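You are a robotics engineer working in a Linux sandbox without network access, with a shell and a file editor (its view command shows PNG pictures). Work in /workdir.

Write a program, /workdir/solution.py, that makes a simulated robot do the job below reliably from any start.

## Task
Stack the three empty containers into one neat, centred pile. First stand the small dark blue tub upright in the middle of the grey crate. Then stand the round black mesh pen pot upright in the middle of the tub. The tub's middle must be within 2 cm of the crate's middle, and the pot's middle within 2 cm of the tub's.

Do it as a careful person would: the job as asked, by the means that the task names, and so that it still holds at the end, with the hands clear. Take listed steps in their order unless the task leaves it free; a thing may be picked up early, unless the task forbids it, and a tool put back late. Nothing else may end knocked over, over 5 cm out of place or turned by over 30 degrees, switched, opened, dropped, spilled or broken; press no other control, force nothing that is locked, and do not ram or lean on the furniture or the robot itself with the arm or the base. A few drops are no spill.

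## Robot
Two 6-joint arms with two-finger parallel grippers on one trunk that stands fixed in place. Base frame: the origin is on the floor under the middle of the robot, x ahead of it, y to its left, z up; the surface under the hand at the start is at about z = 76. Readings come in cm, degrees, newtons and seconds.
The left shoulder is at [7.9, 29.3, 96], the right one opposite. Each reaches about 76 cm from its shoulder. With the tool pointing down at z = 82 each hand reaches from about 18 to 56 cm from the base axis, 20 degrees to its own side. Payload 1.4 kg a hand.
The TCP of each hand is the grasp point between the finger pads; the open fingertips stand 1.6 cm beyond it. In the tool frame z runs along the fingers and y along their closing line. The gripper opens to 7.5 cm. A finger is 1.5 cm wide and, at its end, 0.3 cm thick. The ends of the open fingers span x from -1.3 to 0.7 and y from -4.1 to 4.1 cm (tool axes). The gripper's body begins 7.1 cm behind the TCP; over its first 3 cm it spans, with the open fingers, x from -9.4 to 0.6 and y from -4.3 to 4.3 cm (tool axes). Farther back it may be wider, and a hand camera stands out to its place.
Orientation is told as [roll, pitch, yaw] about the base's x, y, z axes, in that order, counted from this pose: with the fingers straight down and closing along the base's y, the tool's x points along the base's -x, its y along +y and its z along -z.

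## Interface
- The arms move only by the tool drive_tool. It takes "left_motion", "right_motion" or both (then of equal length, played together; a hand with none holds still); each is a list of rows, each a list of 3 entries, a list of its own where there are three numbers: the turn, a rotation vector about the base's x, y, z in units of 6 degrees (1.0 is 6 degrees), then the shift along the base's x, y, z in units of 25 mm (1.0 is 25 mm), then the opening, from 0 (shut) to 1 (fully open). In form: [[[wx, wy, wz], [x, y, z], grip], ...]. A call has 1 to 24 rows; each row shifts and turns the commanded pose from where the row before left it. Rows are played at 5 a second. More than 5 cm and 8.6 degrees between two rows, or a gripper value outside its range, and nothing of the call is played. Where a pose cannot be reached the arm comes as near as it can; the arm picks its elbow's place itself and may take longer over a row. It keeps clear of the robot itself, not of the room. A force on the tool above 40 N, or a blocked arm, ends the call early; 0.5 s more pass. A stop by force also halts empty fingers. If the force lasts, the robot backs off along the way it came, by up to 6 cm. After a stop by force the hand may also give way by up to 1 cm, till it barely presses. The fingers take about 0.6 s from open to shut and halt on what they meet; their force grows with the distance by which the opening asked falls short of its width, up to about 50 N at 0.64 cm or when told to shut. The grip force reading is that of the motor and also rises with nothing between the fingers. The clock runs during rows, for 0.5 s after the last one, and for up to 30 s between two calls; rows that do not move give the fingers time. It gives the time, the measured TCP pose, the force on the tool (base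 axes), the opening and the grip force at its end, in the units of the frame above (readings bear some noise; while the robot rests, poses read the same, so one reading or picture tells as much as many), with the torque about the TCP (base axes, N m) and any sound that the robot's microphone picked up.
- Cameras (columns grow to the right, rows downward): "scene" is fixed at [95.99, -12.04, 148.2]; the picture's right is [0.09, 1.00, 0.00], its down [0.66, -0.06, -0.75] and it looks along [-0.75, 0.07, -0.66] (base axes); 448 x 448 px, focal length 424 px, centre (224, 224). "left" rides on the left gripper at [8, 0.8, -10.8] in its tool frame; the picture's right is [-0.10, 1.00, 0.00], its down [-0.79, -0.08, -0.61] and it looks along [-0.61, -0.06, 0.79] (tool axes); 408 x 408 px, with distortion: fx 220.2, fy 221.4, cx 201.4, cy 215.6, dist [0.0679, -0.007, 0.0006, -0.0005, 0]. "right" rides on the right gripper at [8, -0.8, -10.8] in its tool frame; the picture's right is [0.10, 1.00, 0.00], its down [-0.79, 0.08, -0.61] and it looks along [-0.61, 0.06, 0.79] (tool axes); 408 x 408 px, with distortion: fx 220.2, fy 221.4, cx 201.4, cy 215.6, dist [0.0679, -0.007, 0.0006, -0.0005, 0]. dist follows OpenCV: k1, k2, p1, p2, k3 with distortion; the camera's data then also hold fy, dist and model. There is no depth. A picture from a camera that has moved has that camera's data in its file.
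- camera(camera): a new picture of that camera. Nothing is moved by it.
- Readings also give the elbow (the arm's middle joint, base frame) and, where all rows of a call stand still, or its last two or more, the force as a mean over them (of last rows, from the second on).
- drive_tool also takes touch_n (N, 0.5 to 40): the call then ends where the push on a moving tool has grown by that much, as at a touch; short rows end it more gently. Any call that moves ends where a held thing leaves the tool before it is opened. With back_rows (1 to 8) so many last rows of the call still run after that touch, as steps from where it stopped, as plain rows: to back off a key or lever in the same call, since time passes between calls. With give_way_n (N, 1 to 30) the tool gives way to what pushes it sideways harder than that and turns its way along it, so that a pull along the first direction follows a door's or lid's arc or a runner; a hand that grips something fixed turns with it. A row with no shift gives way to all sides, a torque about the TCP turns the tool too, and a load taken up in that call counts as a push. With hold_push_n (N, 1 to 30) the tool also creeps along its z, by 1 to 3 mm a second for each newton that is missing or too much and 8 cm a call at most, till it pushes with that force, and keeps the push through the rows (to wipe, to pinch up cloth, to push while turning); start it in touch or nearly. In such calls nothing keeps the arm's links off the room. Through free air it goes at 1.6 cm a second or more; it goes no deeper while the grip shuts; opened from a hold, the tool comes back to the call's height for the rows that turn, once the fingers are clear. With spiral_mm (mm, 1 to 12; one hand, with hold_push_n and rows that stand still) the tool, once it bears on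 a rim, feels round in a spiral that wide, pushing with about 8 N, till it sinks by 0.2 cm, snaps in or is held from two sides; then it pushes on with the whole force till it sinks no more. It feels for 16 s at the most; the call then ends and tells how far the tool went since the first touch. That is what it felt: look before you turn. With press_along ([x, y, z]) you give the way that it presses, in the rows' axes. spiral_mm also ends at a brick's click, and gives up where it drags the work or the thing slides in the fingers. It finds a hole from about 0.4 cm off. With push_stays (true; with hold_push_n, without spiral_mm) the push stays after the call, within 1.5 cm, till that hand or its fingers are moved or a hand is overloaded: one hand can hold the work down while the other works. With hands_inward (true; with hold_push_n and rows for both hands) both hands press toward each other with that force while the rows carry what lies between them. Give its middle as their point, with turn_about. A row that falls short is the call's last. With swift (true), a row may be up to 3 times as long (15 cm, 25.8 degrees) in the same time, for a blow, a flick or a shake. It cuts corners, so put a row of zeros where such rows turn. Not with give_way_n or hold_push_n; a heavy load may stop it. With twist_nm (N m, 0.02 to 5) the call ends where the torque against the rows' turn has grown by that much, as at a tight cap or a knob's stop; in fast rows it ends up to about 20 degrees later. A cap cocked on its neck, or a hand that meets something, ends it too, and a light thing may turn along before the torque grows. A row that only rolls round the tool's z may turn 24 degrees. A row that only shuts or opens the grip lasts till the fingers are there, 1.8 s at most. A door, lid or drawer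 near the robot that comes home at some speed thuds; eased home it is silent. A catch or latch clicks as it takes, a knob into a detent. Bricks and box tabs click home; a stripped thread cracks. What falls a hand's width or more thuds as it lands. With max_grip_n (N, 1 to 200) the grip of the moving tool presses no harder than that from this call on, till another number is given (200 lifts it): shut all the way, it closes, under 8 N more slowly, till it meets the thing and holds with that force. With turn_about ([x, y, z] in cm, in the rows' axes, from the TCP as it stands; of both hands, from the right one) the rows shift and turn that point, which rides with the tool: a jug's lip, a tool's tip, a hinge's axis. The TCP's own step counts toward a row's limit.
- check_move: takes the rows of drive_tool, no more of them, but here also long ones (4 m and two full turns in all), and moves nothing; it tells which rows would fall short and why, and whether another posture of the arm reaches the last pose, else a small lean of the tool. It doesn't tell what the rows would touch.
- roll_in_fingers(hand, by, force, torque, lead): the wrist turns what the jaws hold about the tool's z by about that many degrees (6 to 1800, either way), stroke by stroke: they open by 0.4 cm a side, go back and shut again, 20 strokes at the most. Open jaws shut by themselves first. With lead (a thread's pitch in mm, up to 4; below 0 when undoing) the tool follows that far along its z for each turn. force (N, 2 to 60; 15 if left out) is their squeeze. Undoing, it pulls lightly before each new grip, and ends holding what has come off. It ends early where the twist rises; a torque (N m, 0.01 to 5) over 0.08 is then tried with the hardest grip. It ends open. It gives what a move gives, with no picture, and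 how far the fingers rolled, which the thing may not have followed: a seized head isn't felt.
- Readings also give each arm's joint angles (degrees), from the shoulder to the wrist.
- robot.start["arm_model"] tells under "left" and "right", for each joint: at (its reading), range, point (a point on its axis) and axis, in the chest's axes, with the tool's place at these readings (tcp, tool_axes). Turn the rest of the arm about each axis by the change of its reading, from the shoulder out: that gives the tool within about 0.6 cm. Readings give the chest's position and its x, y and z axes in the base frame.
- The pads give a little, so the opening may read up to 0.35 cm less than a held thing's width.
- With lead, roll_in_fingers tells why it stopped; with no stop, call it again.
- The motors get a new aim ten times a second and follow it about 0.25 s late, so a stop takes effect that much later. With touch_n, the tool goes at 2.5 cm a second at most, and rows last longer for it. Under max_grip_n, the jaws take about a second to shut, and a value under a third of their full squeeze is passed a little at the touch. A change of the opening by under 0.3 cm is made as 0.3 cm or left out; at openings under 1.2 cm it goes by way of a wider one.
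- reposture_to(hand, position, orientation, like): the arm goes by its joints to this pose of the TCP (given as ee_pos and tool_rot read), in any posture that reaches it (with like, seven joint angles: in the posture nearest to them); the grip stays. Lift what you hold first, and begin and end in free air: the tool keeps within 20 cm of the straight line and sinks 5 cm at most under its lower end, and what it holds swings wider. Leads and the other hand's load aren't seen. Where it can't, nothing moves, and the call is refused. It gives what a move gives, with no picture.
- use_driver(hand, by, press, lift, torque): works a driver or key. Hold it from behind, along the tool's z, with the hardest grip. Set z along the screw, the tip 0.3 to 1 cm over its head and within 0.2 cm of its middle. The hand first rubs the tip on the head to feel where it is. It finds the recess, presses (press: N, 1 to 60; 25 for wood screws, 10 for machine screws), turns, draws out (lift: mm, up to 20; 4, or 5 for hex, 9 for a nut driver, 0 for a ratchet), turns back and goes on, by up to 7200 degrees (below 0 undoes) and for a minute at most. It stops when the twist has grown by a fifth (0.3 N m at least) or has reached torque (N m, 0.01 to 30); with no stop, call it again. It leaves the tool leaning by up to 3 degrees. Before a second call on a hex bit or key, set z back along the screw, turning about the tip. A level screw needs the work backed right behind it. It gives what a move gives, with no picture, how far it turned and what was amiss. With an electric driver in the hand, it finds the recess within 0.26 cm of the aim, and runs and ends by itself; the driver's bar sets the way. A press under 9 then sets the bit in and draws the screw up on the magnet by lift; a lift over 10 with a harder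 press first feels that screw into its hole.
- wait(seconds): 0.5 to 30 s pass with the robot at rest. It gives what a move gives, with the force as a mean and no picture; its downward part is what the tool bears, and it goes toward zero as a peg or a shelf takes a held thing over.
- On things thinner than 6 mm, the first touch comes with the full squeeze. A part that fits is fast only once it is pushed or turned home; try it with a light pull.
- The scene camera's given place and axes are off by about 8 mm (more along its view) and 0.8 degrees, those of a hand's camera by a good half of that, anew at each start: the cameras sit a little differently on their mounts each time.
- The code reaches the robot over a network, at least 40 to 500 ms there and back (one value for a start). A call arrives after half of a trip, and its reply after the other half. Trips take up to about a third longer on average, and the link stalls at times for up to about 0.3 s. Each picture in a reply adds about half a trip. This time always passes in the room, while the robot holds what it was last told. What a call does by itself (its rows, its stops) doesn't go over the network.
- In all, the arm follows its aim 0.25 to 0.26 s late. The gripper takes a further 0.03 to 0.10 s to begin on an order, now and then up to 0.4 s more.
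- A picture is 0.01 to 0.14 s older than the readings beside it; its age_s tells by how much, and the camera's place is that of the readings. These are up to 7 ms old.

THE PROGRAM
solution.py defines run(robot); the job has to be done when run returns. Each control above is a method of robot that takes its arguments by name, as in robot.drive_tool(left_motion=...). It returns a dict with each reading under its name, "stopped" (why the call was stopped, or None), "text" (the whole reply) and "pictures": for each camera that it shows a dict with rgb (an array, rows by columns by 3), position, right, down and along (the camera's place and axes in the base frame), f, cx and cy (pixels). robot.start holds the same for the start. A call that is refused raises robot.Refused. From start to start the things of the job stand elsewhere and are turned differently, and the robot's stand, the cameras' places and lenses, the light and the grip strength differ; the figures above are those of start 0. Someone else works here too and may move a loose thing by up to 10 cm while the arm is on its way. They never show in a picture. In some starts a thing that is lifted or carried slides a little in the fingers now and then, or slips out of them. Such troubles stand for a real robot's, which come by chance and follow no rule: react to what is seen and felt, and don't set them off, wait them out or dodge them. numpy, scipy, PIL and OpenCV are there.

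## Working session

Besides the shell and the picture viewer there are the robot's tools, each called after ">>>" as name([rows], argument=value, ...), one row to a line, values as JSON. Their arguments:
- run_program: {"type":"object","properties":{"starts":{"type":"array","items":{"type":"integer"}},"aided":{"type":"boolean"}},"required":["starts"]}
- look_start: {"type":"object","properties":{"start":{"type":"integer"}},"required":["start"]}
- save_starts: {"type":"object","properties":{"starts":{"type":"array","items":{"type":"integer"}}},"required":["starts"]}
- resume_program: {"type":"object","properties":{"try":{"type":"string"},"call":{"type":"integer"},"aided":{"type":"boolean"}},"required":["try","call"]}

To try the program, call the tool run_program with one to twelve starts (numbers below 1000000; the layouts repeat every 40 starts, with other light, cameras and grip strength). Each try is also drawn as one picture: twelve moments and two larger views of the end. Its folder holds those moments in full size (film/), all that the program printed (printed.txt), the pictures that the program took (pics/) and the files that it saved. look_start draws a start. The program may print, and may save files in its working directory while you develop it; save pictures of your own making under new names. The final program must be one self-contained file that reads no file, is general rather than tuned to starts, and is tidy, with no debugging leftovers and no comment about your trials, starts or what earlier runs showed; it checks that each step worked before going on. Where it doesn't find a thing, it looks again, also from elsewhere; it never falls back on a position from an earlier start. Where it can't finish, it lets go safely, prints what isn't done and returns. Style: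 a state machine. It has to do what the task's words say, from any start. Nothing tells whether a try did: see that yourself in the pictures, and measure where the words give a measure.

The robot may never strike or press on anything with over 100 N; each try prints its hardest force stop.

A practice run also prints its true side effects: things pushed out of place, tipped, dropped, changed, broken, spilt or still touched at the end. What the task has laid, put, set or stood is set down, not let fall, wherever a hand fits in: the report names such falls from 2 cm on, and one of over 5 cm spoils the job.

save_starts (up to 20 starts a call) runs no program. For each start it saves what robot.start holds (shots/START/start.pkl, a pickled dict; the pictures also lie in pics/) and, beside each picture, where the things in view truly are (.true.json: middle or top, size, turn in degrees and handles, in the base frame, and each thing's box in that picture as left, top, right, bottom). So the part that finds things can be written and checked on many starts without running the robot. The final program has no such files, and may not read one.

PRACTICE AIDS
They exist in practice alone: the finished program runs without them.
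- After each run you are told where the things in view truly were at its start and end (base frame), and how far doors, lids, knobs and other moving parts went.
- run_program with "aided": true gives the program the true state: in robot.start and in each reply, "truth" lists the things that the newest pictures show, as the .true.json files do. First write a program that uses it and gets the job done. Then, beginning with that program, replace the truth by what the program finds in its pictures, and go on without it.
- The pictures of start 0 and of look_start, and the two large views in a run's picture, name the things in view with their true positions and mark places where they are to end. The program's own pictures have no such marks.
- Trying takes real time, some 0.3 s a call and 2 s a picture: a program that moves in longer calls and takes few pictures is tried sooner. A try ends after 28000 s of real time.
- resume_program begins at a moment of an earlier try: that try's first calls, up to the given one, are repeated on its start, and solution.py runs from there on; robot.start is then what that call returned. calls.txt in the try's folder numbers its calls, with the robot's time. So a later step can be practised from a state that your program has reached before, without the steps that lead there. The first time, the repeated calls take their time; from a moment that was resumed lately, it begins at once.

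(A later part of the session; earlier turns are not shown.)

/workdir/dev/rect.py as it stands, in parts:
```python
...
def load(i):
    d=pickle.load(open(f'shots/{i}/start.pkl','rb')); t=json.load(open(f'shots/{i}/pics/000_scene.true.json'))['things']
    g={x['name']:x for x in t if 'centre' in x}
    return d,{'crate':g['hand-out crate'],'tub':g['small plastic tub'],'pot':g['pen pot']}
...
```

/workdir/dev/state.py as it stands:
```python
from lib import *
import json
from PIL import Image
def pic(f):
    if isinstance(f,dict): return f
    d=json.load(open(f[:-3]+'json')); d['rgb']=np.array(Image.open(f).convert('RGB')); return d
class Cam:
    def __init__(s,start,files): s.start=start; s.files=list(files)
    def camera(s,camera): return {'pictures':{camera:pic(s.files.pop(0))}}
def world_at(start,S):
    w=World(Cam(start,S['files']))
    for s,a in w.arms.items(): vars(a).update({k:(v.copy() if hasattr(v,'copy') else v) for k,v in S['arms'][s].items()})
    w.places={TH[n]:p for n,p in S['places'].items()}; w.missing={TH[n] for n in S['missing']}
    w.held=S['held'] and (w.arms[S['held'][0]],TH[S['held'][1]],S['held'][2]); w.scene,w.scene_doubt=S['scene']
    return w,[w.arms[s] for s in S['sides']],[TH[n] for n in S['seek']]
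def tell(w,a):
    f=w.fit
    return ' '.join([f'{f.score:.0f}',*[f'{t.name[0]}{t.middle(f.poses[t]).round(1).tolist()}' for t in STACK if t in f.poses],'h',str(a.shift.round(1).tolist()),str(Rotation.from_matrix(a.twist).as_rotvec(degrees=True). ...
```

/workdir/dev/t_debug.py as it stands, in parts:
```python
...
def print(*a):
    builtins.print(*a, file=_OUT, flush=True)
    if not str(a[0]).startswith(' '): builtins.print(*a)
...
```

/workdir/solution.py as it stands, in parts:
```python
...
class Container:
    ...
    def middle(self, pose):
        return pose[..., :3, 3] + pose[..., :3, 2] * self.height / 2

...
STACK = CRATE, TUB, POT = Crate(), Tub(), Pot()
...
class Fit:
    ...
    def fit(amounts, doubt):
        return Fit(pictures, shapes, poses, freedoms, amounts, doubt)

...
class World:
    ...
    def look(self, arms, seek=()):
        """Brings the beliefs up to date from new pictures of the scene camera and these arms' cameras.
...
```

```bash
cd /workdir && cat > dev/e30.py <<'EOF'
from state import *
out=[]
for f in sorted(glob.glob('dev/states/*.pkl')):
    n=os.path.basename(f)[:-4]; start=pickle.load(open(f'shots/{n}/start.pkl','rb')); SV=pickle.load(open(f,'rb'))
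    for k,S in SV.items():
        if 'result' not in S or len(S['sides'])>1: continue
        side=S['sides'][0]; tr=S['arms'][side]['travel']
        if tr<=12: continue
        rng=np.random.default_rng(int(n)*1000+int(k))
        for mode in (0,1):
            w,arms,seek=world_at(start,S); a=arms[0]
            if mode:
                an=rng.uniform(0,2*np.pi); a.shift=a.shift+1.8*np.array([np.cos(an),np.sin(an),0]); a.twist=Rotation.from_rotvec(rng.normal(size=3)*1.5,degrees=True).as_matrix()@a.twist
            t=time.process_time(); ok=w.look(arms,seek); t=time.process_time()-t
            sh,tw=S['result']['arms'][side]
            dp=max([np.linalg.norm(th.middle(w.fit.poses[th])-th.middle(S['result']['poses'][th.name])) for th in STACK if th in w.fit.poses and th.name in S['result']['poses']])
            print(n,k,S['result']['by'],mode,f"{tr:.0f} ok {ok} dh {np.linalg.norm(a.shift-sh):.2f} dt {np.degrees(Rotation.from_matrix(a.twist@tw.T).magnitude()):.2f} dp {dp:.2f} ds {w.fit.score-S['result']['score']:.0f} t {t:.1f}",flush=True)
EOF
export OMP_NUM_THREADS=1 OPENBLAS_NUM_THREADS=1
cat src/*.py > solution.py; python -c "import solution"
(SRC=src_v8 nohup python dev/e30.py > /tmp/b8.txt 2>&1 &) ; (SRC=src nohup python dev/e30.py > /tmp/b9.txt 2>&1 &); sleep 60; cat /tmp/b8.txt /tmp/b9.txt
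```

```text
1048 012 approach 0 28 ok True dh 0.00 dt 0.00 dp 0.00 ds 0 t 1.9
1048 012 approach 1 28 ok True dh 0.29 dt 0.27 dp 0.13 ds -0 t 2.2
1048 049 approach 0 14 ok True dh 0.00 dt 0.00 dp 0.00 ds 0 t 2.3
1048 049 approach 1 14 ok True dh 0.71 dt 1.10 dp 0.12 ds -13 t 2.1
1048 068 look_at_load 0 39 ok True dh 0.00 dt 0.00 dp 0.00 ds 0 t 6.6
1048 068 look_at_load 1 39 ok True dh 1.62 dt 6.81 dp 2.09 ds -83 t 6.6
1048 072 look_at_load 0 18 ok True dh 0.00 dt 0.00 dp 0.00 ds 0 t 2.0
1048 072 look_at_load 1 18 ok True dh 0.17 dt 0.12 dp 0.11 ds -7 t 2.7
1048 087 look_down_at 0 37 ok True dh 0.00 dt 0.00 dp 0.00 ds 0 t 6.0
1048 087 look_down_at 1 37 ok True dh 0.21 dt 0.15 dp 0.13 ds 0 t 5.5
1048 093 approach 0 30 ok True dh 0.00 dt 0.00 dp 0.00 ds 0 t 1.6
1048 093 approach 1 30 ok True dh 0.30 dt 0.23 dp 0.12 ds -15 t 2.3
1048 109 look_at_load 0 32 ok True dh 0.00 dt 0.00 dp 0.00 ds 0 t 4.8
1048 109 look_at_load 1 32 ok True dh 0.16 dt 0.10 dp 0.15 ds -12 t 4.3
1048 127 look_down_at 0 30 ok True dh 0.00 dt 0.00 dp 0.00 ds 0 t 5.7
1048 012 approach 0 28 ok True dh 0.00 dt 0.01 dp 0.00 ds 0 t 4.1
1048 012 approach 1 28 ok True dh 0.29 dt 0.27 dp 0.13 ds -1 t 4.0
1048 049 approach 0 14 ok True dh 0.00 dt 0.00 dp 0.00 ds 0 t 3.7
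1048 049 approach 1 14 ok True dh 0.71 dt 1.11 dp 0.12 ds -13 t 5.3
1048 068 look_at_load 0 39 ok True dh 0.00 dt 0.00 dp 0.00 ds -0 t 9.0
1048 068 look_at_load 1 39 ok True dh 0.14 dt 0.03 dp 0.13 ds -7 t 8.5
1048 072 look_at_load 0 18 ok True dh 0.00 dt 0.00 dp 0.00 ds 0 t 3.2
1048 072 look_at_load 1 18 ok True dh 0.20 dt 0.14 dp 0.11 ds -7 t 4.1
1048 087 look_down_at 0 37 ok True dh 0.01 dt 0.02 dp 0.00 ds -0 t 9.8
```

>>> run_program(starts=[1084,1085,1086,1087,1088,1089,1090,1091,1092,1093,1094,1095])

```text
start 1084: the program ran to its end; ended at 205 s after 79 calls; force stops 0; side effects: none; picture: runs/041_start1084/film.png
truly, at the start (base frame, cm): small plastic tub middle [44.0, 34.0, 80.5], turned 0.0 degrees; crate top [47.0, 3.0, 77.2], turned -90.0 degrees; pen pot middle [38.0, -27.0, 80.9], turned -90.0 degrees; small plastic tub top [44.0, 34.0, 76.3], turned 0.0 degrees; hand-out crate middle [47.0, 3.0, 84.5], turned -90.0 degrees; wet wipe pack middle [33.4, 83.8, 78.5], turned -40.0 degrees; travel wipe sachet middle [35.3, 88.8, 81.5], turned -78.0 degrees; wet wipe pack middle [50.2, 85.9, 83.6], turned -7.0 degrees; wet wipe pack middle [41.4, 90.9, 78.5], turned -37.0 degrees; wet wipe pack middle [60.8, 81.2, 78.5], turned -4.0 degrees
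truly, at the end (base frame, cm): small plastic tub middle [46.7, 2.9, 81.7], turned 0.0 degrees; pen pot middle [47.0, 3.3, 82.4], turned -90.0 degrees; packing card middle [50.0, -36.0, 76.0], turned -86.0 degrees; rubber stamp middle [44.0, -55.0, 79.9], turned -80.0 degrees; hand-out crate middle [47.0, 3.0, 84.5], turned -90.0 degrees
Done: the tub is 0.3 cm off the crate's middle, the pot 0.8 cm off the tub's.

start 1085: the program ran to its end; ended at 244 s after 119 calls; force stops 0; side effects: none; picture: runs/041_start1085/film.png
truly, at the start (base frame, cm): small plastic tub middle [49.0, 24.0, 80.5], turned 0.0 degrees; pen pot middle [43.0, -37.0, 80.9], turned -90.0 degrees; small plastic tub top [49.0, 24.0, 76.3], turned 0.0 degrees; hand-out crate middle [52.0, -7.0, 84.5], turned -90.0 degrees; wet wipe pack middle [38.4, 73.8, 78.5], turned -40.0 degrees; travel wipe sachet middle [40.3, 78.8, 81.5], turned -78.0 degrees; wet wipe pack middle [55.2, 75.9, 83.6], turned -7.0 degrees; wet wipe pack middle [46.4, 80.9, 78.5], turned -37.0 degrees; wet wipe pack middle [65.8, 71.2, 78.5], turned -4.0 degrees; wet wipe pack middle [64.2, 81.5, 87.6], turned -88.0 degrees; wet wipe pack middle [54.7, 89.8, 83.4], turned -165.0 degrees; wet wipe pack middle [51.4, 90.6, 78.5], turned -33.0 degrees
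truly, at the end (base frame, cm): small plastic tub middle [51.6, -6.8, 81.7], turned -90.0 degrees; pen pot middle [52.3, -6.3, 82.4], turned -76.0 degrees; hand-out crate middle [52.0, -7.0, 84.5], turned -90.0 degrees; packing card middle [55.0, -46.0, 76.0], turned -86.0 degrees
truly, parts that move: kitchen scale tare button slides from 0 (shut) to 2 (open) mm: -0 at the start, -0 to -0 on the way, -0 at the end
Done: the tub is 0.5 cm off the crate's middle, the pot 0.8 cm off the tub's.

start 1086: the program ran to its end; ended at 238 s after 115 calls; force stops 0; side effects: none; picture: runs/041_start1086/film.png
truly, at the start (base frame, cm): small plastic tub middle [44.0, 29.0, 80.5], turned 0.0 degrees; crate top [47.0, -2.0, 77.2], turned -90.0 degrees; pen pot middle [38.0, -32.0, 80.9], turned -90.0 degrees; small plastic tub top [44.0, 29.0, 76.3], turned 0.0 degrees; hand-out crate middle [47.0, -2.0, 84.5], turned -90.0 degrees; wet wipe pack middle [33.4, 78.8, 78.5], turned -40.0 degrees; travel wipe sachet middle [35.3, 83.8, 81.5], turned -78.0 degrees; packing card middle [50.0, -41.0, 76.0], turned -86.0 degrees; wet wipe pack middle [50.2, 80.9, 83.6], turned -7.0 degrees
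truly, at the end (base frame, cm): small plastic tub middle [47.0, -2.1, 81.7], turned -90.0 degrees; pen pot middle [47.2, -2.1, 82.4], turned -94.0 degrees; packing card middle [50.0, -41.0, 76.0], turned -86.0 degrees; rubber stamp middle [44.0, -60.0, 79.9], turned -80.0 degrees; hand-out crate middle [47.0, -2.0, 84.5], turned -90.0 degrees
truly, parts that move: kitchen scale tare button slides from 0 (shut) to 2 (open) mm: -0 at the start, -0 to -0 on the way, -0 at the end
Done: the tub is 0.2 cm off the crate's middle, the pot 0.0 cm off the tub's.

start 1087: the program ran to its end; ended at 217 s after 84 calls; force stops 0; side effects: none; picture: runs/041_start1087/film.png
truly, at the start (base frame, cm): small plastic tub middle [39.0, 24.0, 80.5], turned 0.0 degrees; crate top [42.0, -7.0, 77.2], turned -90.0 degrees; pen pot middle [33.0, -37.0, 80.9], turned -90.0 degrees; small plastic tub top [39.0, 24.0, 76.3], turned 0.0 degrees; hand-out crate middle [42.0, -7.0, 84.5], turned -90.0 degrees; packing card middle [45.0, -46.0, 76.0], turned -86.0 degrees
truly, at the end (base frame, cm): small plastic tub middle [41.9, -7.2, 81.7], turned 0.0 degrees; crate top [42.0, -7.0, 77.2], turned -90.0 degrees; pen pot middle [42.3, -6.7, 82.4], turned -90.0 degrees; small plastic tub top [41.9, -7.2, 77.5], turned 0.0 degrees; packing card middle [45.0, -46.0, 76.0], turned -86.0 degrees; hand-out crate middle [42.0, -7.0, 84.5], turned -90.0 degrees; rubber stamp middle [39.0, -65.0, 79.9], turned -80.0 degrees
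Done: the tub is 0.1 cm off the crate's middle, the pot 0.8 cm off the tub's.

start 1088: the program ran to its end; ended at 263 s after 116 calls; force stops 0; side effects: none; picture: runs/041_start1088/film.png
truly, at the start (base frame, cm): small plastic tub middle [49.0, 24.0, 80.5], turned 0.0 degrees; crate top [52.0, -7.0, 77.2], turned -90.0 degrees; pen pot middle [43.0, -37.0, 80.9], turned -90.0 degrees; small plastic tub top [49.0, 24.0, 76.3], turned 0.0 degrees; hand-out crate middle [52.0, -7.0, 84.5], turned -90.0 degrees; wet wipe pack middle [38.4, 73.8, 78.5], turned -40.0 degrees; travel wipe sachet middle [40.3, 78.8, 81.5], turned -78.0 degrees; wet wipe pack middle [55.2, 75.9, 83.6], turned -7.0 degrees; wet wipe pack middle [46.4, 80.9, 78.5], turned -37.0 degrees
truly, at the end (base frame, cm): small plastic tub middle [52.1, -7.0, 81.7], turned -91.0 degrees; pen pot middle [52.3, -6.9, 82.4], turned -78.0 degrees; hand-out crate middle [52.0, -7.0, 84.5], turned -90.0 degrees; packing card middle [55.0, -46.0, 76.0], turned -86.0 degrees
truly, parts that move: kitchen scale tare button slides from 0 (shut) to 2 (open) mm: -0 at the start, -0 to -0 on the way, -0 at the end
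Done: the tub is 0.1 cm off the crate's middle, the pot 0.2 cm off the tub's.

start 1089: the program ran to its end; ended at 280 s after 124 calls; force stops 0; side effects: none; picture: runs/041_start1089/film.png
truly, at the start (base frame, cm): small plastic tub middle [49.0, 39.0, 80.5], turned 0.0 degrees; crate top [52.0, 8.0, 77.2], turned -90.0 degrees; pen pot middle [43.0, -22.0, 80.9], turned -90.0 degrees; small plastic tub top [49.0, 39.0, 76.3], turned 0.0 degrees; hand-out crate middle [52.0, 8.0, 84.5], turned -90.0 degrees
truly, at the end (base frame, cm): small plastic tub middle [52.2, 7.8, 81.7], turned -91.0 degrees; pen pot middle [52.9, 8.7, 82.4], turned -103.0 degrees; rubber stamp middle [49.0, -50.0, 79.9], turned -80.0 degrees; packing card middle [55.0, -31.0, 76.0], turned -86.0 degrees; hand-out crate middle [52.0, 8.0, 84.5], turned -90.0 degrees
truly, parts that move: kitchen scale tare button slides from 0 (shut) to 2 (open) mm: -0 at the start, -0 to -0 on the way, -0 at the end
Done: the tub is 0.3 cm off the crate's middle, the pot 0.8 cm off the tub's.

start 1090: the program ran to its end; ended at 213 s after 90 calls; force stops 0; side effects: none; picture: runs/041_start1090/film.png
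truly, at the start (base frame, cm): small plastic tub middle [39.0, 24.0, 80.5], turned 0.0 degrees; crate top [42.0, -7.0, 77.2], turned -90.0 degrees; pen pot middle [33.0, -37.0, 80.9], turned -90.0 degrees; small plastic tub top [39.0, 24.0, 76.3], turned 0.0 degrees; hand-out crate middle [42.0, -7.0, 84.5], turned -90.0 degrees; wet wipe pack middle [28.4, 73.8, 78.5], turned -40.0 degrees; packing card middle [45.0, -46.0, 76.0], turned -86.0 degrees; wet wipe pack middle [45.2, 75.9, 83.6], turned -7.0 degrees; wet wipe pack middle [36.4, 80.9, 78.5], turned -37.0 degrees; wet wipe pack middle [55.8, 71.2, 78.5], turned -4.0 degrees; filled-in packing slip middle [62.5, -47.0, 76.2], its own corners [[59.5, -40.3, 76.0], [57.9, -52.8, 76.0], [65.5, -53.8, 76.0], [67.0, -41.2, 76.0]], 100% lying open
truly, at the end (base frame, cm): small plastic tub middle [41.8, -7.1, 81.7], turned -90.0 degrees; crate top [42.0, -7.0, 77.2], turned -90.0 degrees; pen pot middle [42.4, -7.1, 82.4], turned -90.0 degrees; small plastic tub top [41.8, -7.1, 77.5], turned -90.0 degrees; packing card middle [45.0, -46.0, 76.0], turned -86.0 degrees; hand-out crate middle [42.0, -7.0, 84.5], turned -90.0 degrees; rubber stamp middle [39.0, -65.0, 79.9], turned -80.0 degrees
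truly, parts that move: kitchen scale tare button slides from 0 (shut) to 2 (open) mm: -0 at the start, -0 to -0 on the way, -0 at the end
Done: the tub is 0.1 cm off the crate's middle, the pot 0.6 cm off the tub's.

start 1091: the program ran to its end; ended at 224 s after 82 calls; force stops 0; side effects: none; picture: runs/041_start1091/film.png
truly, at the start (base frame, cm): small plastic tub middle [44.0, 39.0, 80.5], turned 0.0 degrees; crate top [47.0, 8.0, 77.2], turned -90.0 degrees; pen pot middle [38.0, -22.0, 80.9], turned -90.0 degrees; small plastic tub top [44.0, 39.0, 76.3], turned 0.0 degrees; hand-out crate middle [47.0, 8.0, 84.5], turned -90.0 degrees; wet wipe pack middle [33.4, 88.8, 78.5], turned -40.0 degrees; travel wipe sachet middle [35.3, 93.8, 81.5], turned -78.0 degrees; packing card middle [50.0, -31.0, 76.0], turned -86.0 degrees; wet wipe pack middle [50.2, 90.9, 83.6], turned -7.0 degrees; wet wipe pack middle [41.4, 95.9, 78.5], turned -37.0 degrees
truly, at the end (base frame, cm): small plastic tub middle [46.6, 8.3, 81.7], turned -90.0 degrees; pen pot middle [46.8, 8.2, 82.4], turned -75.0 degrees; small plastic tub top [46.6, 8.3, 77.5], turned -90.0 degrees; rubber stamp middle [44.0, -50.0, 79.9], turned -80.0 degrees; packing card middle [50.0, -31.0, 76.0], turned -86.0 degrees; hand-out crate middle [47.0, 8.0, 84.5], turned -90.0 degrees
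truly, parts that move: kitchen scale tare button slides from 0 (shut) to 2 (open) mm: -0 at the start, -0 to -0 on the way, -0 at the end
Done: the tub is 0.4 cm off the crate's middle, the pot 0.8 cm off the tub's.

start 1092: the program ran to its end; ended at 251 s after 114 calls; force stops 0; side effects: none; picture: runs/041_start1092/film.png
truly, at the start (base frame, cm): small plastic tub middle [44.0, 24.0, 80.5], turned 0.0 degrees; crate top [47.0, -7.0, 77.2], turned -90.0 degrees; pen pot middle [38.0, -37.0, 80.9], turned -90.0 degrees; small plastic tub top [44.0, 24.0, 76.3], turned 0.0 degrees; hand-out crate middle [47.0, -7.0, 84.5], turned -90.0 degrees; wet wipe pack middle [33.4, 73.8, 78.5], turned -40.0 degrees; travel wipe sachet middle [35.3, 78.8, 81.5], turned -78.0 degrees; wet wipe pack middle [50.2, 75.9, 83.6], turned -7.0 degrees; wet wipe pack middle [41.4, 80.9, 78.5], turned -37.0 degrees
truly, at the end (base frame, cm): small plastic tub middle [47.3, -7.1, 81.7], turned -91.0 degrees; pen pot middle [47.9, -6.6, 82.4], turned -90.0 degrees; hand-out crate middle [47.0, -7.0, 84.5], turned -90.0 degrees; packing card middle [50.0, -46.0, 76.0], turned -86.0 degrees
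truly, parts that move: kitchen scale tare button slides from 0 (shut) to 2 (open) mm: -0 at the start, -0 to -0 on the way, -0 at the end
Done: the tub is 0.3 cm off the crate's middle, the pot 0.3 cm off the tub's.

start 1093: the program ran to its end; ended at 223 s after 85 calls; force stops 0; side effects: none; picture: runs/041_start1093/film.png
truly, at the start (base frame, cm): small plastic tub middle [39.0, 29.0, 80.5], turned 0.0 degrees; crate top [42.0, -2.0, 77.2], turned -90.0 degrees; pen pot middle [33.0, -32.0, 80.9], turned -90.0 degrees; small plastic tub top [39.0, 29.0, 76.3], turned 0.0 degrees; hand-out crate middle [42.0, -2.0, 84.5], turned -90.0 degrees; packing card middle [45.0, -41.0, 76.0], turned -86.0 degrees
truly, at the end (base frame, cm): small plastic tub middle [42.1, -2.3, 81.7], turned -90.0 degrees; crate top [42.0, -2.0, 77.2], turned -90.0 degrees; pen pot middle [42.1, -2.3, 82.4], turned -90.0 degrees; small plastic tub top [42.1, -2.3, 77.5], turned -90.0 degrees; packing card middle [45.0, -41.0, 76.0], turned -86.0 degrees; hand-out crate middle [42.0, -2.0, 84.5], turned -90.0 degrees; rubber stamp middle [39.0, -60.0, 79.9], turned -80.0 degrees
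truly, parts that move: kitchen scale tare button slides from 0 (shut) to 2 (open) mm: -0 at the start, -0 to -0 on the way, -0 at the end
Done: the tub is 0.3 cm off the crate's middle, the pot 0.4 cm off the tub's.

start 1094: the program ran to its end; ended at 252 s after 124 calls; force stops 0; side effects: none; picture: runs/041_start1094/film.png
truly, at the start (base frame, cm): small plastic tub middle [54.0, 24.0, 80.5], turned 0.0 degrees; crate top [57.0, -7.0, 77.2], turned -90.0 degrees; pen pot middle [48.0, -37.0, 80.9], turned -90.0 degrees; small plastic tub top [54.0, 24.0, 76.3], turned 0.0 degrees; hand-out crate middle [57.0, -7.0, 84.5], turned -90.0 degrees; wet wipe pack middle [43.4, 73.8, 78.5], turned -40.0 degrees; travel wipe sachet middle [45.3, 78.8, 81.5], turned -78.0 degrees; wet wipe pack middle [51.4, 80.9, 78.5], turned -37.0 degrees; wet wipe pack middle [60.2, 75.9, 83.6], turned -7.0 degrees; packing card middle [60.0, -46.0, 76.0], turned -86.0 degrees
truly, at the end (base frame, cm): small plastic tub middle [57.1, -7.1, 81.7], turned -91.0 degrees; pen pot middle [57.7, -6.8, 82.4], turned -75.0 degrees
Done: the tub is 0.2 cm off the crate's middle, the pot 0.4 cm off the tub's.

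start 1095: the program ran to its end; ended at 250 s after 111 calls; force stops 0; side effects: none; picture: runs/041_start1095/film.png
truly, at the start (base frame, cm): small plastic tub middle [44.0, 24.0, 80.5], turned 0.0 degrees; crate top [47.0, -7.0, 77.2], turned -90.0 degrees; pen pot middle [38.0, -37.0, 80.9], turned -90.0 degrees; small plastic tub top [44.0, 24.0, 76.3], turned 0.0 degrees; wet wipe pack middle [33.4, 73.8, 78.5], turned -40.0 degrees; hand-out crate middle [47.0, -7.0, 84.5], turned -90.0 degrees; travel wipe sachet middle [35.3, 78.8, 81.5], turned -78.0 degrees; wet wipe pack middle [50.2, 75.9, 83.6], turned -7.0 degrees; wet wipe pack middle [41.4, 80.9, 78.5], turned -37.0 degrees; wet wipe pack middle [60.8, 71.2, 78.5], turned -4.0 degrees; wet wipe pack middle [59.2, 81.5, 87.6], turned -88.0 degrees; wet wipe pack middle [49.7, 89.8, 83.4], turned -165.0 degrees
truly, at the end (base frame, cm): small plastic tub middle [47.1, -7.0, 81.7], turned -91.0 degrees; pen pot middle [47.7, -6.5, 82.4], turned -94.0 degrees; hand-out crate middle [47.0, -7.0, 84.5], turned -90.0 degrees; packing card middle [50.0, -46.0, 76.0], turned -86.0 degrees
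truly, parts that move: kitchen scale tare button slides from 0 (shut) to 2 (open) mm: -0 at the start, -0 to -0 on the way, -0 at the end
Done: the tub is 0.2 cm off the crate's middle, the pot 0.3 cm off the tub's.
```

```bash
cd /workdir; cp solution.py solution_v9_12of12.py; rm -rf src_v9; cp -r src src_v9; pgrep -f e30.py; wc -l /tmp/b8.txt /tmp/b9.txt; cat > dev/e31.py <<'EOF'
import numpy as np
for f in ('/tmp/b8.txt','/tmp/b9.txt'):
    R=[l.split() for l in open(f) if ' dh ' in l]
    for m in '01':
        r=[x for x in R if x[3]==m]; dh=np.array([float(x[8]) for x in r]); dp=np.array([float(x[12]) for x in r]); t=np.array([float(x[16]) for x in r])
        print(f,m,len(r),'dh>1',(dh>1).sum(),'dp>1',(dp>1).sum(),'notok',sum(x[6]!='True' for x in r),'t mean/max',t.mean().round(1),t.max())
        for x in r:
            if float(x[8])>1 or float(x[12])>1 or (m=='0' and float(x[8])>.3): print('   ',' '.join(x))
EOF
python dev/e31.py
```

```text
12716
12718
  117 /tmp/b8.txt
   72 /tmp/b9.txt
  189 total
/tmp/b8.txt 0 59 dh>1 0 dp>1 0 notok 4 t mean/max 3.8 7.6
/tmp/b8.txt 1 58 dh>1 13 dp>1 2 notok 4 t mean/max 3.7 7.4
    1048 068 look_at_load 1 39 ok True dh 1.62 dt 6.81 dp 2.09 ds -83 t 6.6
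    1050 054 look_down_at 1 37 ok True dh 3.26 dt 1.71 dp 0.18 ds -126 t 5.2
    1050 060 approach 1 21 ok True dh 1.98 dt 1.20 dp 2.07 ds -62 t 1.7
    1052 012 approach 1 24 ok True dh 1.28 dt 2.20 dp 0.06 ds -1 t 2.4
    1052 045 approach 1 13 ok True dh 2.03 dt 0.76 dp 0.07 ds -73 t 2.1
    1054 115 look_down_at 1 64 ok True dh 1.21 dt 4.11 dp 0.33 ds -6 t 5.5
    1060 045 approach 1 13 ok True dh 1.26 dt 2.94 dp 0.09 ds -52 t 2.3
    1062 064 approach 1 42 ok False dh 2.57 dt 5.04 dp 0.05 ds -60 t 1.3
    1063 012 approach 1 20 ok True dh 1.96 dt 4.82 dp 0.06 ds -83 t 2.4
    1063 019 approach 1 22 ok True dh 2.12 dt 8.35 dp 0.05 ds -69 t 1.9
    1063 032 look_down_at 1 49 ok True dh 1.42 dt 4.86 dp 0.03 ds -33 t 4.9
    1063 037 approach 1 42 ok False dh 2.07 dt 5.75 dp 0.04 ds -79 t 1.5
    1063 041 look_down_at 1 48 ok False dh 3.04 dt 3.05 dp 0.06 ds 15 t 6.3
/tmp/b9.txt 0 36 dh>1 0 dp>1 0 notok 1 t mean/max 6.1 11.0
    1050 102 look_down_at 0 25 ok True dh 0.42 dt 0.88 dp 0.08 ds 14 t 10.5
    1054 120 approach 0 42 ok False dh 0.33 dt 0.58 dp 0.04 ds 1 t 1.7
/tmp/b9.txt 1 36 dh>1 3 dp>1 1 notok 1 t mean/max 6.1 11.2
    1050 060 approach 1 21 ok True dh 1.98 dt 1.20 dp 2.07 ds -61 t 3.3
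    1052 012 approach 1 24 ok True dh 1.33 dt 2.36 dp 0.05 ds -2 t 6.6
    1054 115 look_down_at 1 64 ok True dh 1.21 dt 4.11 dp 0.33 ds -6 t 7.0
```

View /workdir/runs/041_start1089/film.png

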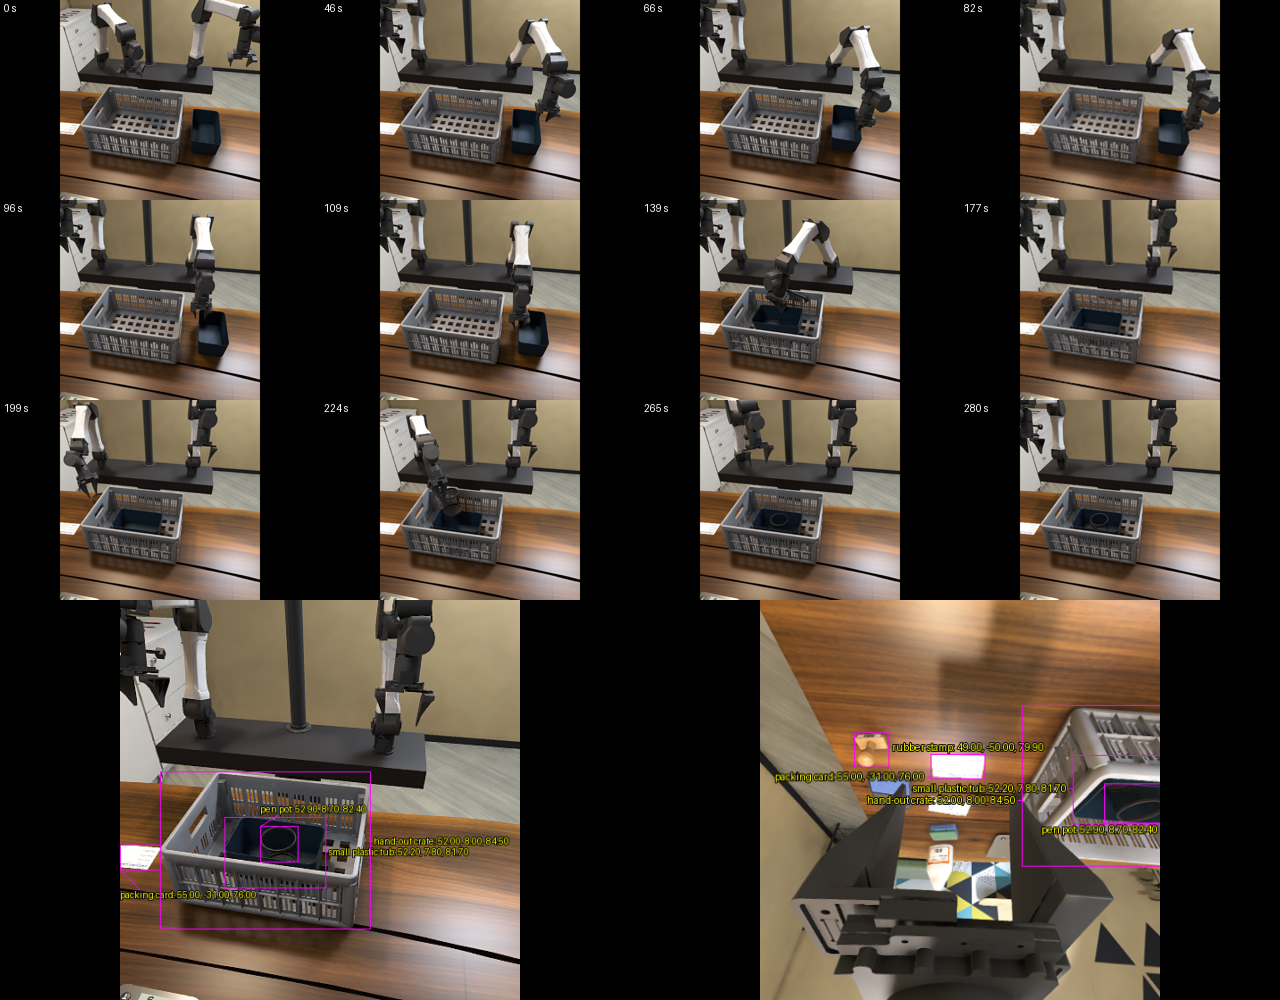

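>>> run_program(starts=[1083,1096,1097,1098,1099,1100,1101,1102,1103,1104,1105,1106])

```text
start 1083: the program ran to its end; ended at 224 s after 117 calls; force stops 0; side effects: none; picture: runs/042_start1083/film.png
truly, at the start (base frame, cm): small plastic tub middle [44.0, 24.0, 80.5], turned 0.0 degrees; crate top [47.0, -7.0, 77.2], turned -90.0 degrees; pen pot middle [38.0, -37.0, 80.9], turned -90.0 degrees; small plastic tub top [44.0, 24.0, 76.3], turned 0.0 degrees; hand-out crate middle [47.0, -7.0, 84.5], turned -90.0 degrees; packing card middle [50.0, -46.0, 76.0], turned -86.0 degrees
truly, at the end (base frame, cm): small plastic tub middle [47.2, -7.6, 81.7], turned -91.0 degrees; pen pot middle [47.3, -7.2, 82.4], turned -95.0 degrees; hand-out crate middle [47.0, -7.0, 84.5], turned -90.0 degrees; packing card middle [50.0, -46.0, 76.0], turned -86.0 degrees
truly, parts that move: kitchen scale tare button slides from 0 (shut) to 2 (open) mm: -0 at the start, -0 to -0 on the way, -0 at the end
Done: the tub is 0.4 cm off the crate's middle, the pot 0.5 cm off the tub's.

start 1096: the program ran to its end; ended at 211 s after 85 calls; force stops 0; side effects: none; picture: runs/042_start1096/film.png
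truly, at the start (base frame, cm): small plastic tub middle [39.0, 29.0, 80.5], turned 0.0 degrees; crate top [42.0, -2.0, 77.2], turned -90.0 degrees; pen pot middle [33.0, -32.0, 80.9], turned -90.0 degrees; small plastic tub top [39.0, 29.0, 76.3], turned 0.0 degrees; hand-out crate middle [42.0, -2.0, 84.5], turned -90.0 degrees; packing card middle [45.0, -41.0, 76.0], turned -86.0 degrees
truly, at the end (base frame, cm): small plastic tub middle [41.6, -2.1, 81.7], turned -90.0 degrees; crate top [42.0, -2.0, 77.2], turned -90.0 degrees; pen pot middle [42.0, -1.8, 82.4], turned -92.0 degrees; small plastic tub top [41.6, -2.1, 77.5], turned -90.0 degrees; packing card middle [45.0, -41.0, 76.0], turned -86.0 degrees; hand-out crate middle [42.0, -2.0, 84.5], turned -90.0 degrees; rubber stamp middle [39.0, -60.0, 79.9], turned -80.0 degrees
truly, parts that move: kitchen scale tare button slides from 0 (shut) to 2 (open) mm: -0 at the start, -0 to -0 on the way, -0 at the end
Done: the tub is 0.5 cm off the crate's middle, the pot 0.6 cm off the tub's.

start 1097: the program ran to its end; ended at 183 s after 77 calls; force stops 0; side effects: none; picture: runs/042_start1097/film.png
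truly, at the start (base frame, cm): small plastic tub middle [44.0, 34.0, 80.5], turned 0.0 degrees; crate top [47.0, 3.0, 77.2], turned -90.0 degrees; pen pot middle [38.0, -27.0, 80.9], turned -90.0 degrees; small plastic tub top [44.0, 34.0, 76.3], turned 0.0 degrees; hand-out crate middle [47.0, 3.0, 84.5], turned -90.0 degrees; packing card middle [50.0, -36.0, 76.0], turned -86.0 degrees
truly, at the end (base frame, cm): small plastic tub middle [47.1, 3.1, 81.7], turned -90.0 degrees; pen pot middle [47.1, 3.2, 82.4], turned -92.0 degrees; packing card middle [50.0, -36.0, 76.0], turned -86.0 degrees; rubber stamp middle [44.0, -55.0, 79.9], turned -80.0 degrees; hand-out crate middle [47.0, 3.0, 84.5], turned -90.0 degrees
truly, parts that move: kitchen scale tare button slides from 0 (shut) to 2 (open) mm: -0 at the start, -0 to -0 on the way, -0 at the end
Done: the tub is 0.2 cm off the crate's middle, the pot 0.1 cm off the tub's.

start 1098: the program ran to its end; ended at 186 s after 85 calls; force stops 0; side effects: none; picture: runs/042_start1098/film.png
truly, at the start (base frame, cm): small plastic tub middle [39.0, 29.0, 80.5], turned 0.0 degrees; crate top [42.0, -2.0, 77.2], turned -90.0 degrees; pen pot middle [33.0, -32.0, 80.9], turned -90.0 degrees; small plastic tub top [39.0, 29.0, 76.3], turned 0.0 degrees; hand-out crate middle [42.0, -2.0, 84.5], turned -90.0 degrees; packing card middle [45.0, -41.0, 76.0], turned -86.0 degrees
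truly, at the end (base frame, cm): small plastic tub middle [41.9, -2.1, 81.7], turned -91.0 degrees; crate top [42.0, -2.0, 77.2], turned -90.0 degrees; pen pot middle [42.0, -2.0, 82.4], turned -93.0 degrees; small plastic tub top [41.9, -2.1, 77.5], turned -91.0 degrees; packing card middle [45.0, -41.0, 76.0], turned -86.0 degrees; hand-out crate middle [42.0, -2.0, 84.5], turned -90.0 degrees; rubber stamp middle [39.0, -60.0, 79.9], turned -80.0 degrees
truly, parts that move: kitchen scale tare button slides from 0 (shut) to 2 (open) mm: -0 at the start, -0 to -0 on the way, -0 at the end
Done: the tub is 0.1 cm off the crate's middle, the pot 0.2 cm off the tub's.

start 1099: the program ran to its end; ended at 229 s after 113 calls; force stops 0; side effects: none; picture: runs/042_start1099/film.png
truly, at the start (base frame, cm): small plastic tub middle [44.0, 19.0, 80.5], turned 0.0 degrees; crate top [47.1, -11.9, 77.2], turned -90.0 degrees; pen pot middle [38.0, -42.0, 80.9], turned -90.0 degrees; small plastic tub top [44.0, 19.0, 76.3], turned 0.0 degrees; hand-out crate middle [47.1, -11.9, 84.5], turned -90.0 degrees; packing card middle [50.0, -51.0, 76.0], turned -86.0 degrees
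truly, at the end (base frame, cm): small plastic tub middle [46.9, -11.8, 81.7], turned -91.0 degrees; pen pot middle [47.2, -11.9, 82.4], turned -91.0 degrees; hand-out crate middle [47.1, -11.9, 84.5], turned -90.0 degrees; packing card middle [50.0, -51.0, 76.0], turned -86.0 degrees
truly, parts that move: kitchen scale tare button slides from 0 (shut) to 2 (open) mm: -0 at the start, -0 to -0 on the way, -0 at the end
Done: the tub is 0.2 cm off the crate's middle, the pot 0.2 cm off the tub's.

start 1100: the program ran to its end; ended at 253 s after 112 calls; force stops 0; side effects: none; picture: runs/042_start1100/film.png
truly, at the start (base frame, cm): small plastic tub middle [49.0, 24.0, 80.5], turned 0.0 degrees; crate top [52.0, -7.0, 77.2], turned -90.0 degrees; pen pot middle [43.0, -37.0, 80.9], turned -90.0 degrees; small plastic tub top [49.0, 24.0, 76.3], turned 0.0 degrees; hand-out crate middle [52.0, -7.0, 84.5], turned -90.0 degrees; wet wipe pack middle [38.4, 73.8, 78.5], turned -40.0 degrees; travel wipe sachet middle [40.3, 78.8, 81.5], turned -78.0 degrees; wet wipe pack middle [55.2, 75.9, 83.6], turned -7.0 degrees; wet wipe pack middle [46.4, 80.9, 78.5], turned -37.0 degrees; packing card middle [55.0, -46.0, 76.0], turned -86.0 degrees; wet wipe pack middle [65.8, 71.2, 78.5], turned -4.0 degrees; wet wipe pack middle [64.2, 81.5, 87.6], turned -88.0 degrees
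truly, at the end (base frame, cm): small plastic tub middle [52.2, -7.2, 81.7], turned -90.0 degrees; crate top [52.0, -7.0, 77.2], turned -90.0 degrees; pen pot middle [52.6, -6.9, 82.4], turned -89.0 degrees; small plastic tub top [52.2, -7.2, 77.5], turned -90.0 degrees; hand-out crate middle [52.0, -7.0, 84.5], turned -90.0 degrees; packing card middle [55.0, -46.0, 76.0], turned -86.0 degrees
truly, parts that move: kitchen scale tare button slides from 0 (shut) to 2 (open) mm: -0 at the start, -0 to -0 on the way, -0 at the end
Done: the tub is 0.2 cm off the crate's middle, the pot 0.9 cm off the tub's.

start 1101: the program ran to its end; ended at 209 s after 80 calls; force stops 0; side effects: none; picture: runs/042_start1101/film.png
truly, at the start (base frame, cm): small plastic tub middle [49.0, 29.0, 80.5], turned 0.0 degrees; crate top [52.0, -2.0, 77.2], turned -90.0 degrees; pen pot middle [43.0, -32.0, 80.9], turned -90.0 degrees; small plastic tub top [49.0, 29.0, 76.3], turned 0.0 degrees; hand-out crate middle [52.0, -2.0, 84.5], turned -90.0 degrees; wet wipe pack middle [38.4, 78.8, 78.5], turned -40.0 degrees; travel wipe sachet middle [40.3, 83.8, 81.5], turned -78.0 degrees; wet wipe pack middle [55.2, 80.9, 83.6], turned -7.0 degrees; wet wipe pack middle [46.4, 85.9, 78.5], turned -37.0 degrees; packing card middle [55.0, -41.0, 76.0], turned -86.0 degrees
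truly, at the end (base frame, cm): small plastic tub middle [52.2, -2.1, 81.7], turned -91.0 degrees; pen pot middle [52.2, -2.3, 82.4], turned -77.0 degrees; packing card middle [55.0, -41.0, 76.0], turned -86.0 degrees
truly, parts that move: kitchen scale tare button slides from 0 (shut) to 2 (open) mm: -0 at the start, -0 to -0 on the way, -0 at the end
Done: the tub is 0.2 cm off the crate's middle, the pot 0.5 cm off the tub's.

start 1102: the program ran to its end; ended at 241 s after 110 calls; force stops 0; side effects: none; picture: runs/042_start1102/film.png
truly, at the start (base frame, cm): small plastic tub middle [54.0, 29.0, 80.5], turned 0.0 degrees; pen pot middle [48.0, -32.0, 80.9], turned -90.0 degrees; small plastic tub top [54.0, 29.0, 76.3], turned 0.0 degrees; hand-out crate middle [57.0, -2.0, 84.5], turned -90.0 degrees; wet wipe pack middle [43.4, 78.8, 78.5], turned -40.0 degrees; travel wipe sachet middle [45.3, 83.8, 81.5], turned -78.0 degrees; wet wipe pack middle [51.4, 85.9, 78.5], turned -37.0 degrees; wet wipe pack middle [60.2, 80.9, 83.6], turned -7.0 degrees
truly, at the end (base frame, cm): small plastic tub middle [56.9, -2.0, 81.7], turned -91.0 degrees; pen pot middle [57.2, -1.9, 82.4], turned -71.0 degrees
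truly, parts that move: kitchen scale tare button slides from 0 (shut) to 2 (open) mm: -0 at the start, -0 to -0 on the way, -0 at the end
Done: the tub is 0.1 cm off the crate's middle, the pot 0.4 cm off the tub's.

start 1103: the program ran to its end; ended at 207 s after 79 calls; force stops 0; side effects: none; picture: runs/042_start1103/film.png
truly, at the start (base frame, cm): small plastic tub middle [39.0, 34.0, 80.5], turned 0.0 degrees; crate top [42.0, 3.0, 77.2], turned -90.0 degrees; pen pot middle [33.0, -27.0, 80.9], turned -90.0 degrees; small plastic tub top [39.0, 34.0, 76.3], turned 0.0 degrees; hand-out crate middle [42.0, 3.0, 84.5], turned -90.0 degrees; packing card middle [45.0, -36.0, 76.0], turned -86.0 degrees
truly, at the end (base frame, cm): small plastic tub middle [42.0, 2.9, 81.7], turned -91.0 degrees; crate top [42.0, 3.0, 77.2], turned -90.0 degrees; pen pot middle [42.2, 3.1, 82.4], turned -93.0 degrees; small plastic tub top [42.0, 2.9, 77.5], turned -91.0 degrees; packing card middle [45.0, -36.0, 76.0], turned -86.0 degrees; rubber stamp middle [39.0, -55.0, 79.9], turned -80.0 degrees; hand-out crate middle [42.0, 3.0, 84.5], turned -90.0 degrees
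truly, parts that move: kitchen scale tare button slides from 0 (shut) to 2 (open) mm: -0 at the start, -0 to -0 on the way, -0 at the end
Done: the tub is 0.2 cm off the crate's middle, the pot 0.3 cm off the tub's.

start 1104: the program ran to its end; ended at 243 s after 118 calls; force stops 0; side effects: none; picture: runs/042_start1104/film.png
truly, at the start (base frame, cm): small plastic tub middle [54.0, 24.0, 80.5], turned 0.0 degrees; pen pot middle [48.0, -37.0, 80.9], turned -90.0 degrees; small plastic tub top [54.0, 24.0, 76.3], turned 0.0 degrees; hand-out crate middle [57.0, -7.0, 84.5], turned -90.0 degrees; wet wipe pack middle [43.4, 73.8, 78.5], turned -40.0 degrees; travel wipe sachet middle [45.3, 78.8, 81.5], turned -78.0 degrees
truly, at the end (base frame, cm): small plastic tub middle [57.1, -6.8, 81.7], turned -90.0 degrees; pen pot middle [57.4, -6.5, 82.4], turned -92.0 degrees
truly, parts that move: kitchen scale tare button slides from 0 (shut) to 2 (open) mm: -0 at the start, -0 to -0 on the way, -0 at the end
Done: the tub is 0.3 cm off the crate's middle, the pot 0.4 cm off the tub's.

start 1105: the program ran to its end; ended at 186 s after 85 calls; force stops 0; side effects: none; picture: runs/042_start1105/film.png
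truly, at the start (base frame, cm): small plastic tub middle [44.0, 24.0, 80.5], turned 0.0 degrees; crate top [47.0, -7.0, 77.2], turned -90.0 degrees; pen pot middle [38.0, -37.0, 80.9], turned -90.0 degrees; small plastic tub top [44.0, 24.0, 76.3], turned 0.0 degrees; hand-out crate middle [47.0, -7.0, 84.5], turned -90.0 degrees; wet wipe pack middle [33.4, 73.8, 78.5], turned -40.0 degrees; travel wipe sachet middle [35.3, 78.8, 81.5], turned -78.0 degrees; wet wipe pack middle [50.2, 75.9, 83.6], turned -7.0 degrees; wet wipe pack middle [41.4, 80.9, 78.5], turned -37.0 degrees; packing card middle [50.0, -46.0, 76.0], turned -86.0 degrees
truly, at the end (base frame, cm): small plastic tub middle [47.2, -7.3, 81.7], turned -91.0 degrees; pen pot middle [47.5, -7.0, 82.4], turned -91.0 degrees; packing card middle [50.0, -46.0, 76.0], turned -86.0 degrees; hand-out crate middle [47.0, -7.0, 84.5], turned -90.0 degrees
truly, parts that move: kitchen scale tare button slides from 0 (shut) to 2 (open) mm: -0 at the start, -0 to -0 on the way, -0 at the end
Done: the tub is 0.3 cm off the crate's middle, the pot 0.4 cm off the tub's.

start 1106: the program ran to its end; ended at 226 s after 86 calls; force stops 0; side effects: none; picture: runs/042_start1106/film.png
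truly, at the start (base frame, cm): small plastic tub middle [44.0, 34.0, 80.5], turned 0.0 degrees; pen pot middle [38.0, -27.0, 80.9], turned -90.0 degrees; small plastic tub top [44.0, 34.0, 76.3], turned 0.0 degrees; hand-out crate middle [47.0, 3.0, 84.5], turned -90.0 degrees; wet wipe pack middle [33.4, 83.8, 78.5], turned -40.0 degrees; packing card middle [50.0, -36.0, 76.0], turned -86.0 degrees
truly, at the end (base frame, cm): small plastic tub middle [46.9, 2.8, 81.7], turned -90.0 degrees; pen pot middle [47.6, 3.4, 82.4], turned -75.0 degrees; packing card middle [50.0, -36.0, 76.0], turned -86.0 degrees; rubber stamp middle [44.0, -55.0, 79.9], turned -80.0 degrees; hand-out crate middle [47.0, 3.0, 84.5], turned -90.0 degrees
truly, parts that move: kitchen scale tare button slides from 0 (shut) to 2 (open) mm: -0 at the start, -0 to -0 on the way, -0 at the end
Done: the tub is 0.3 cm off the crate's middle, the pot 0.5 cm off the tub's.
```

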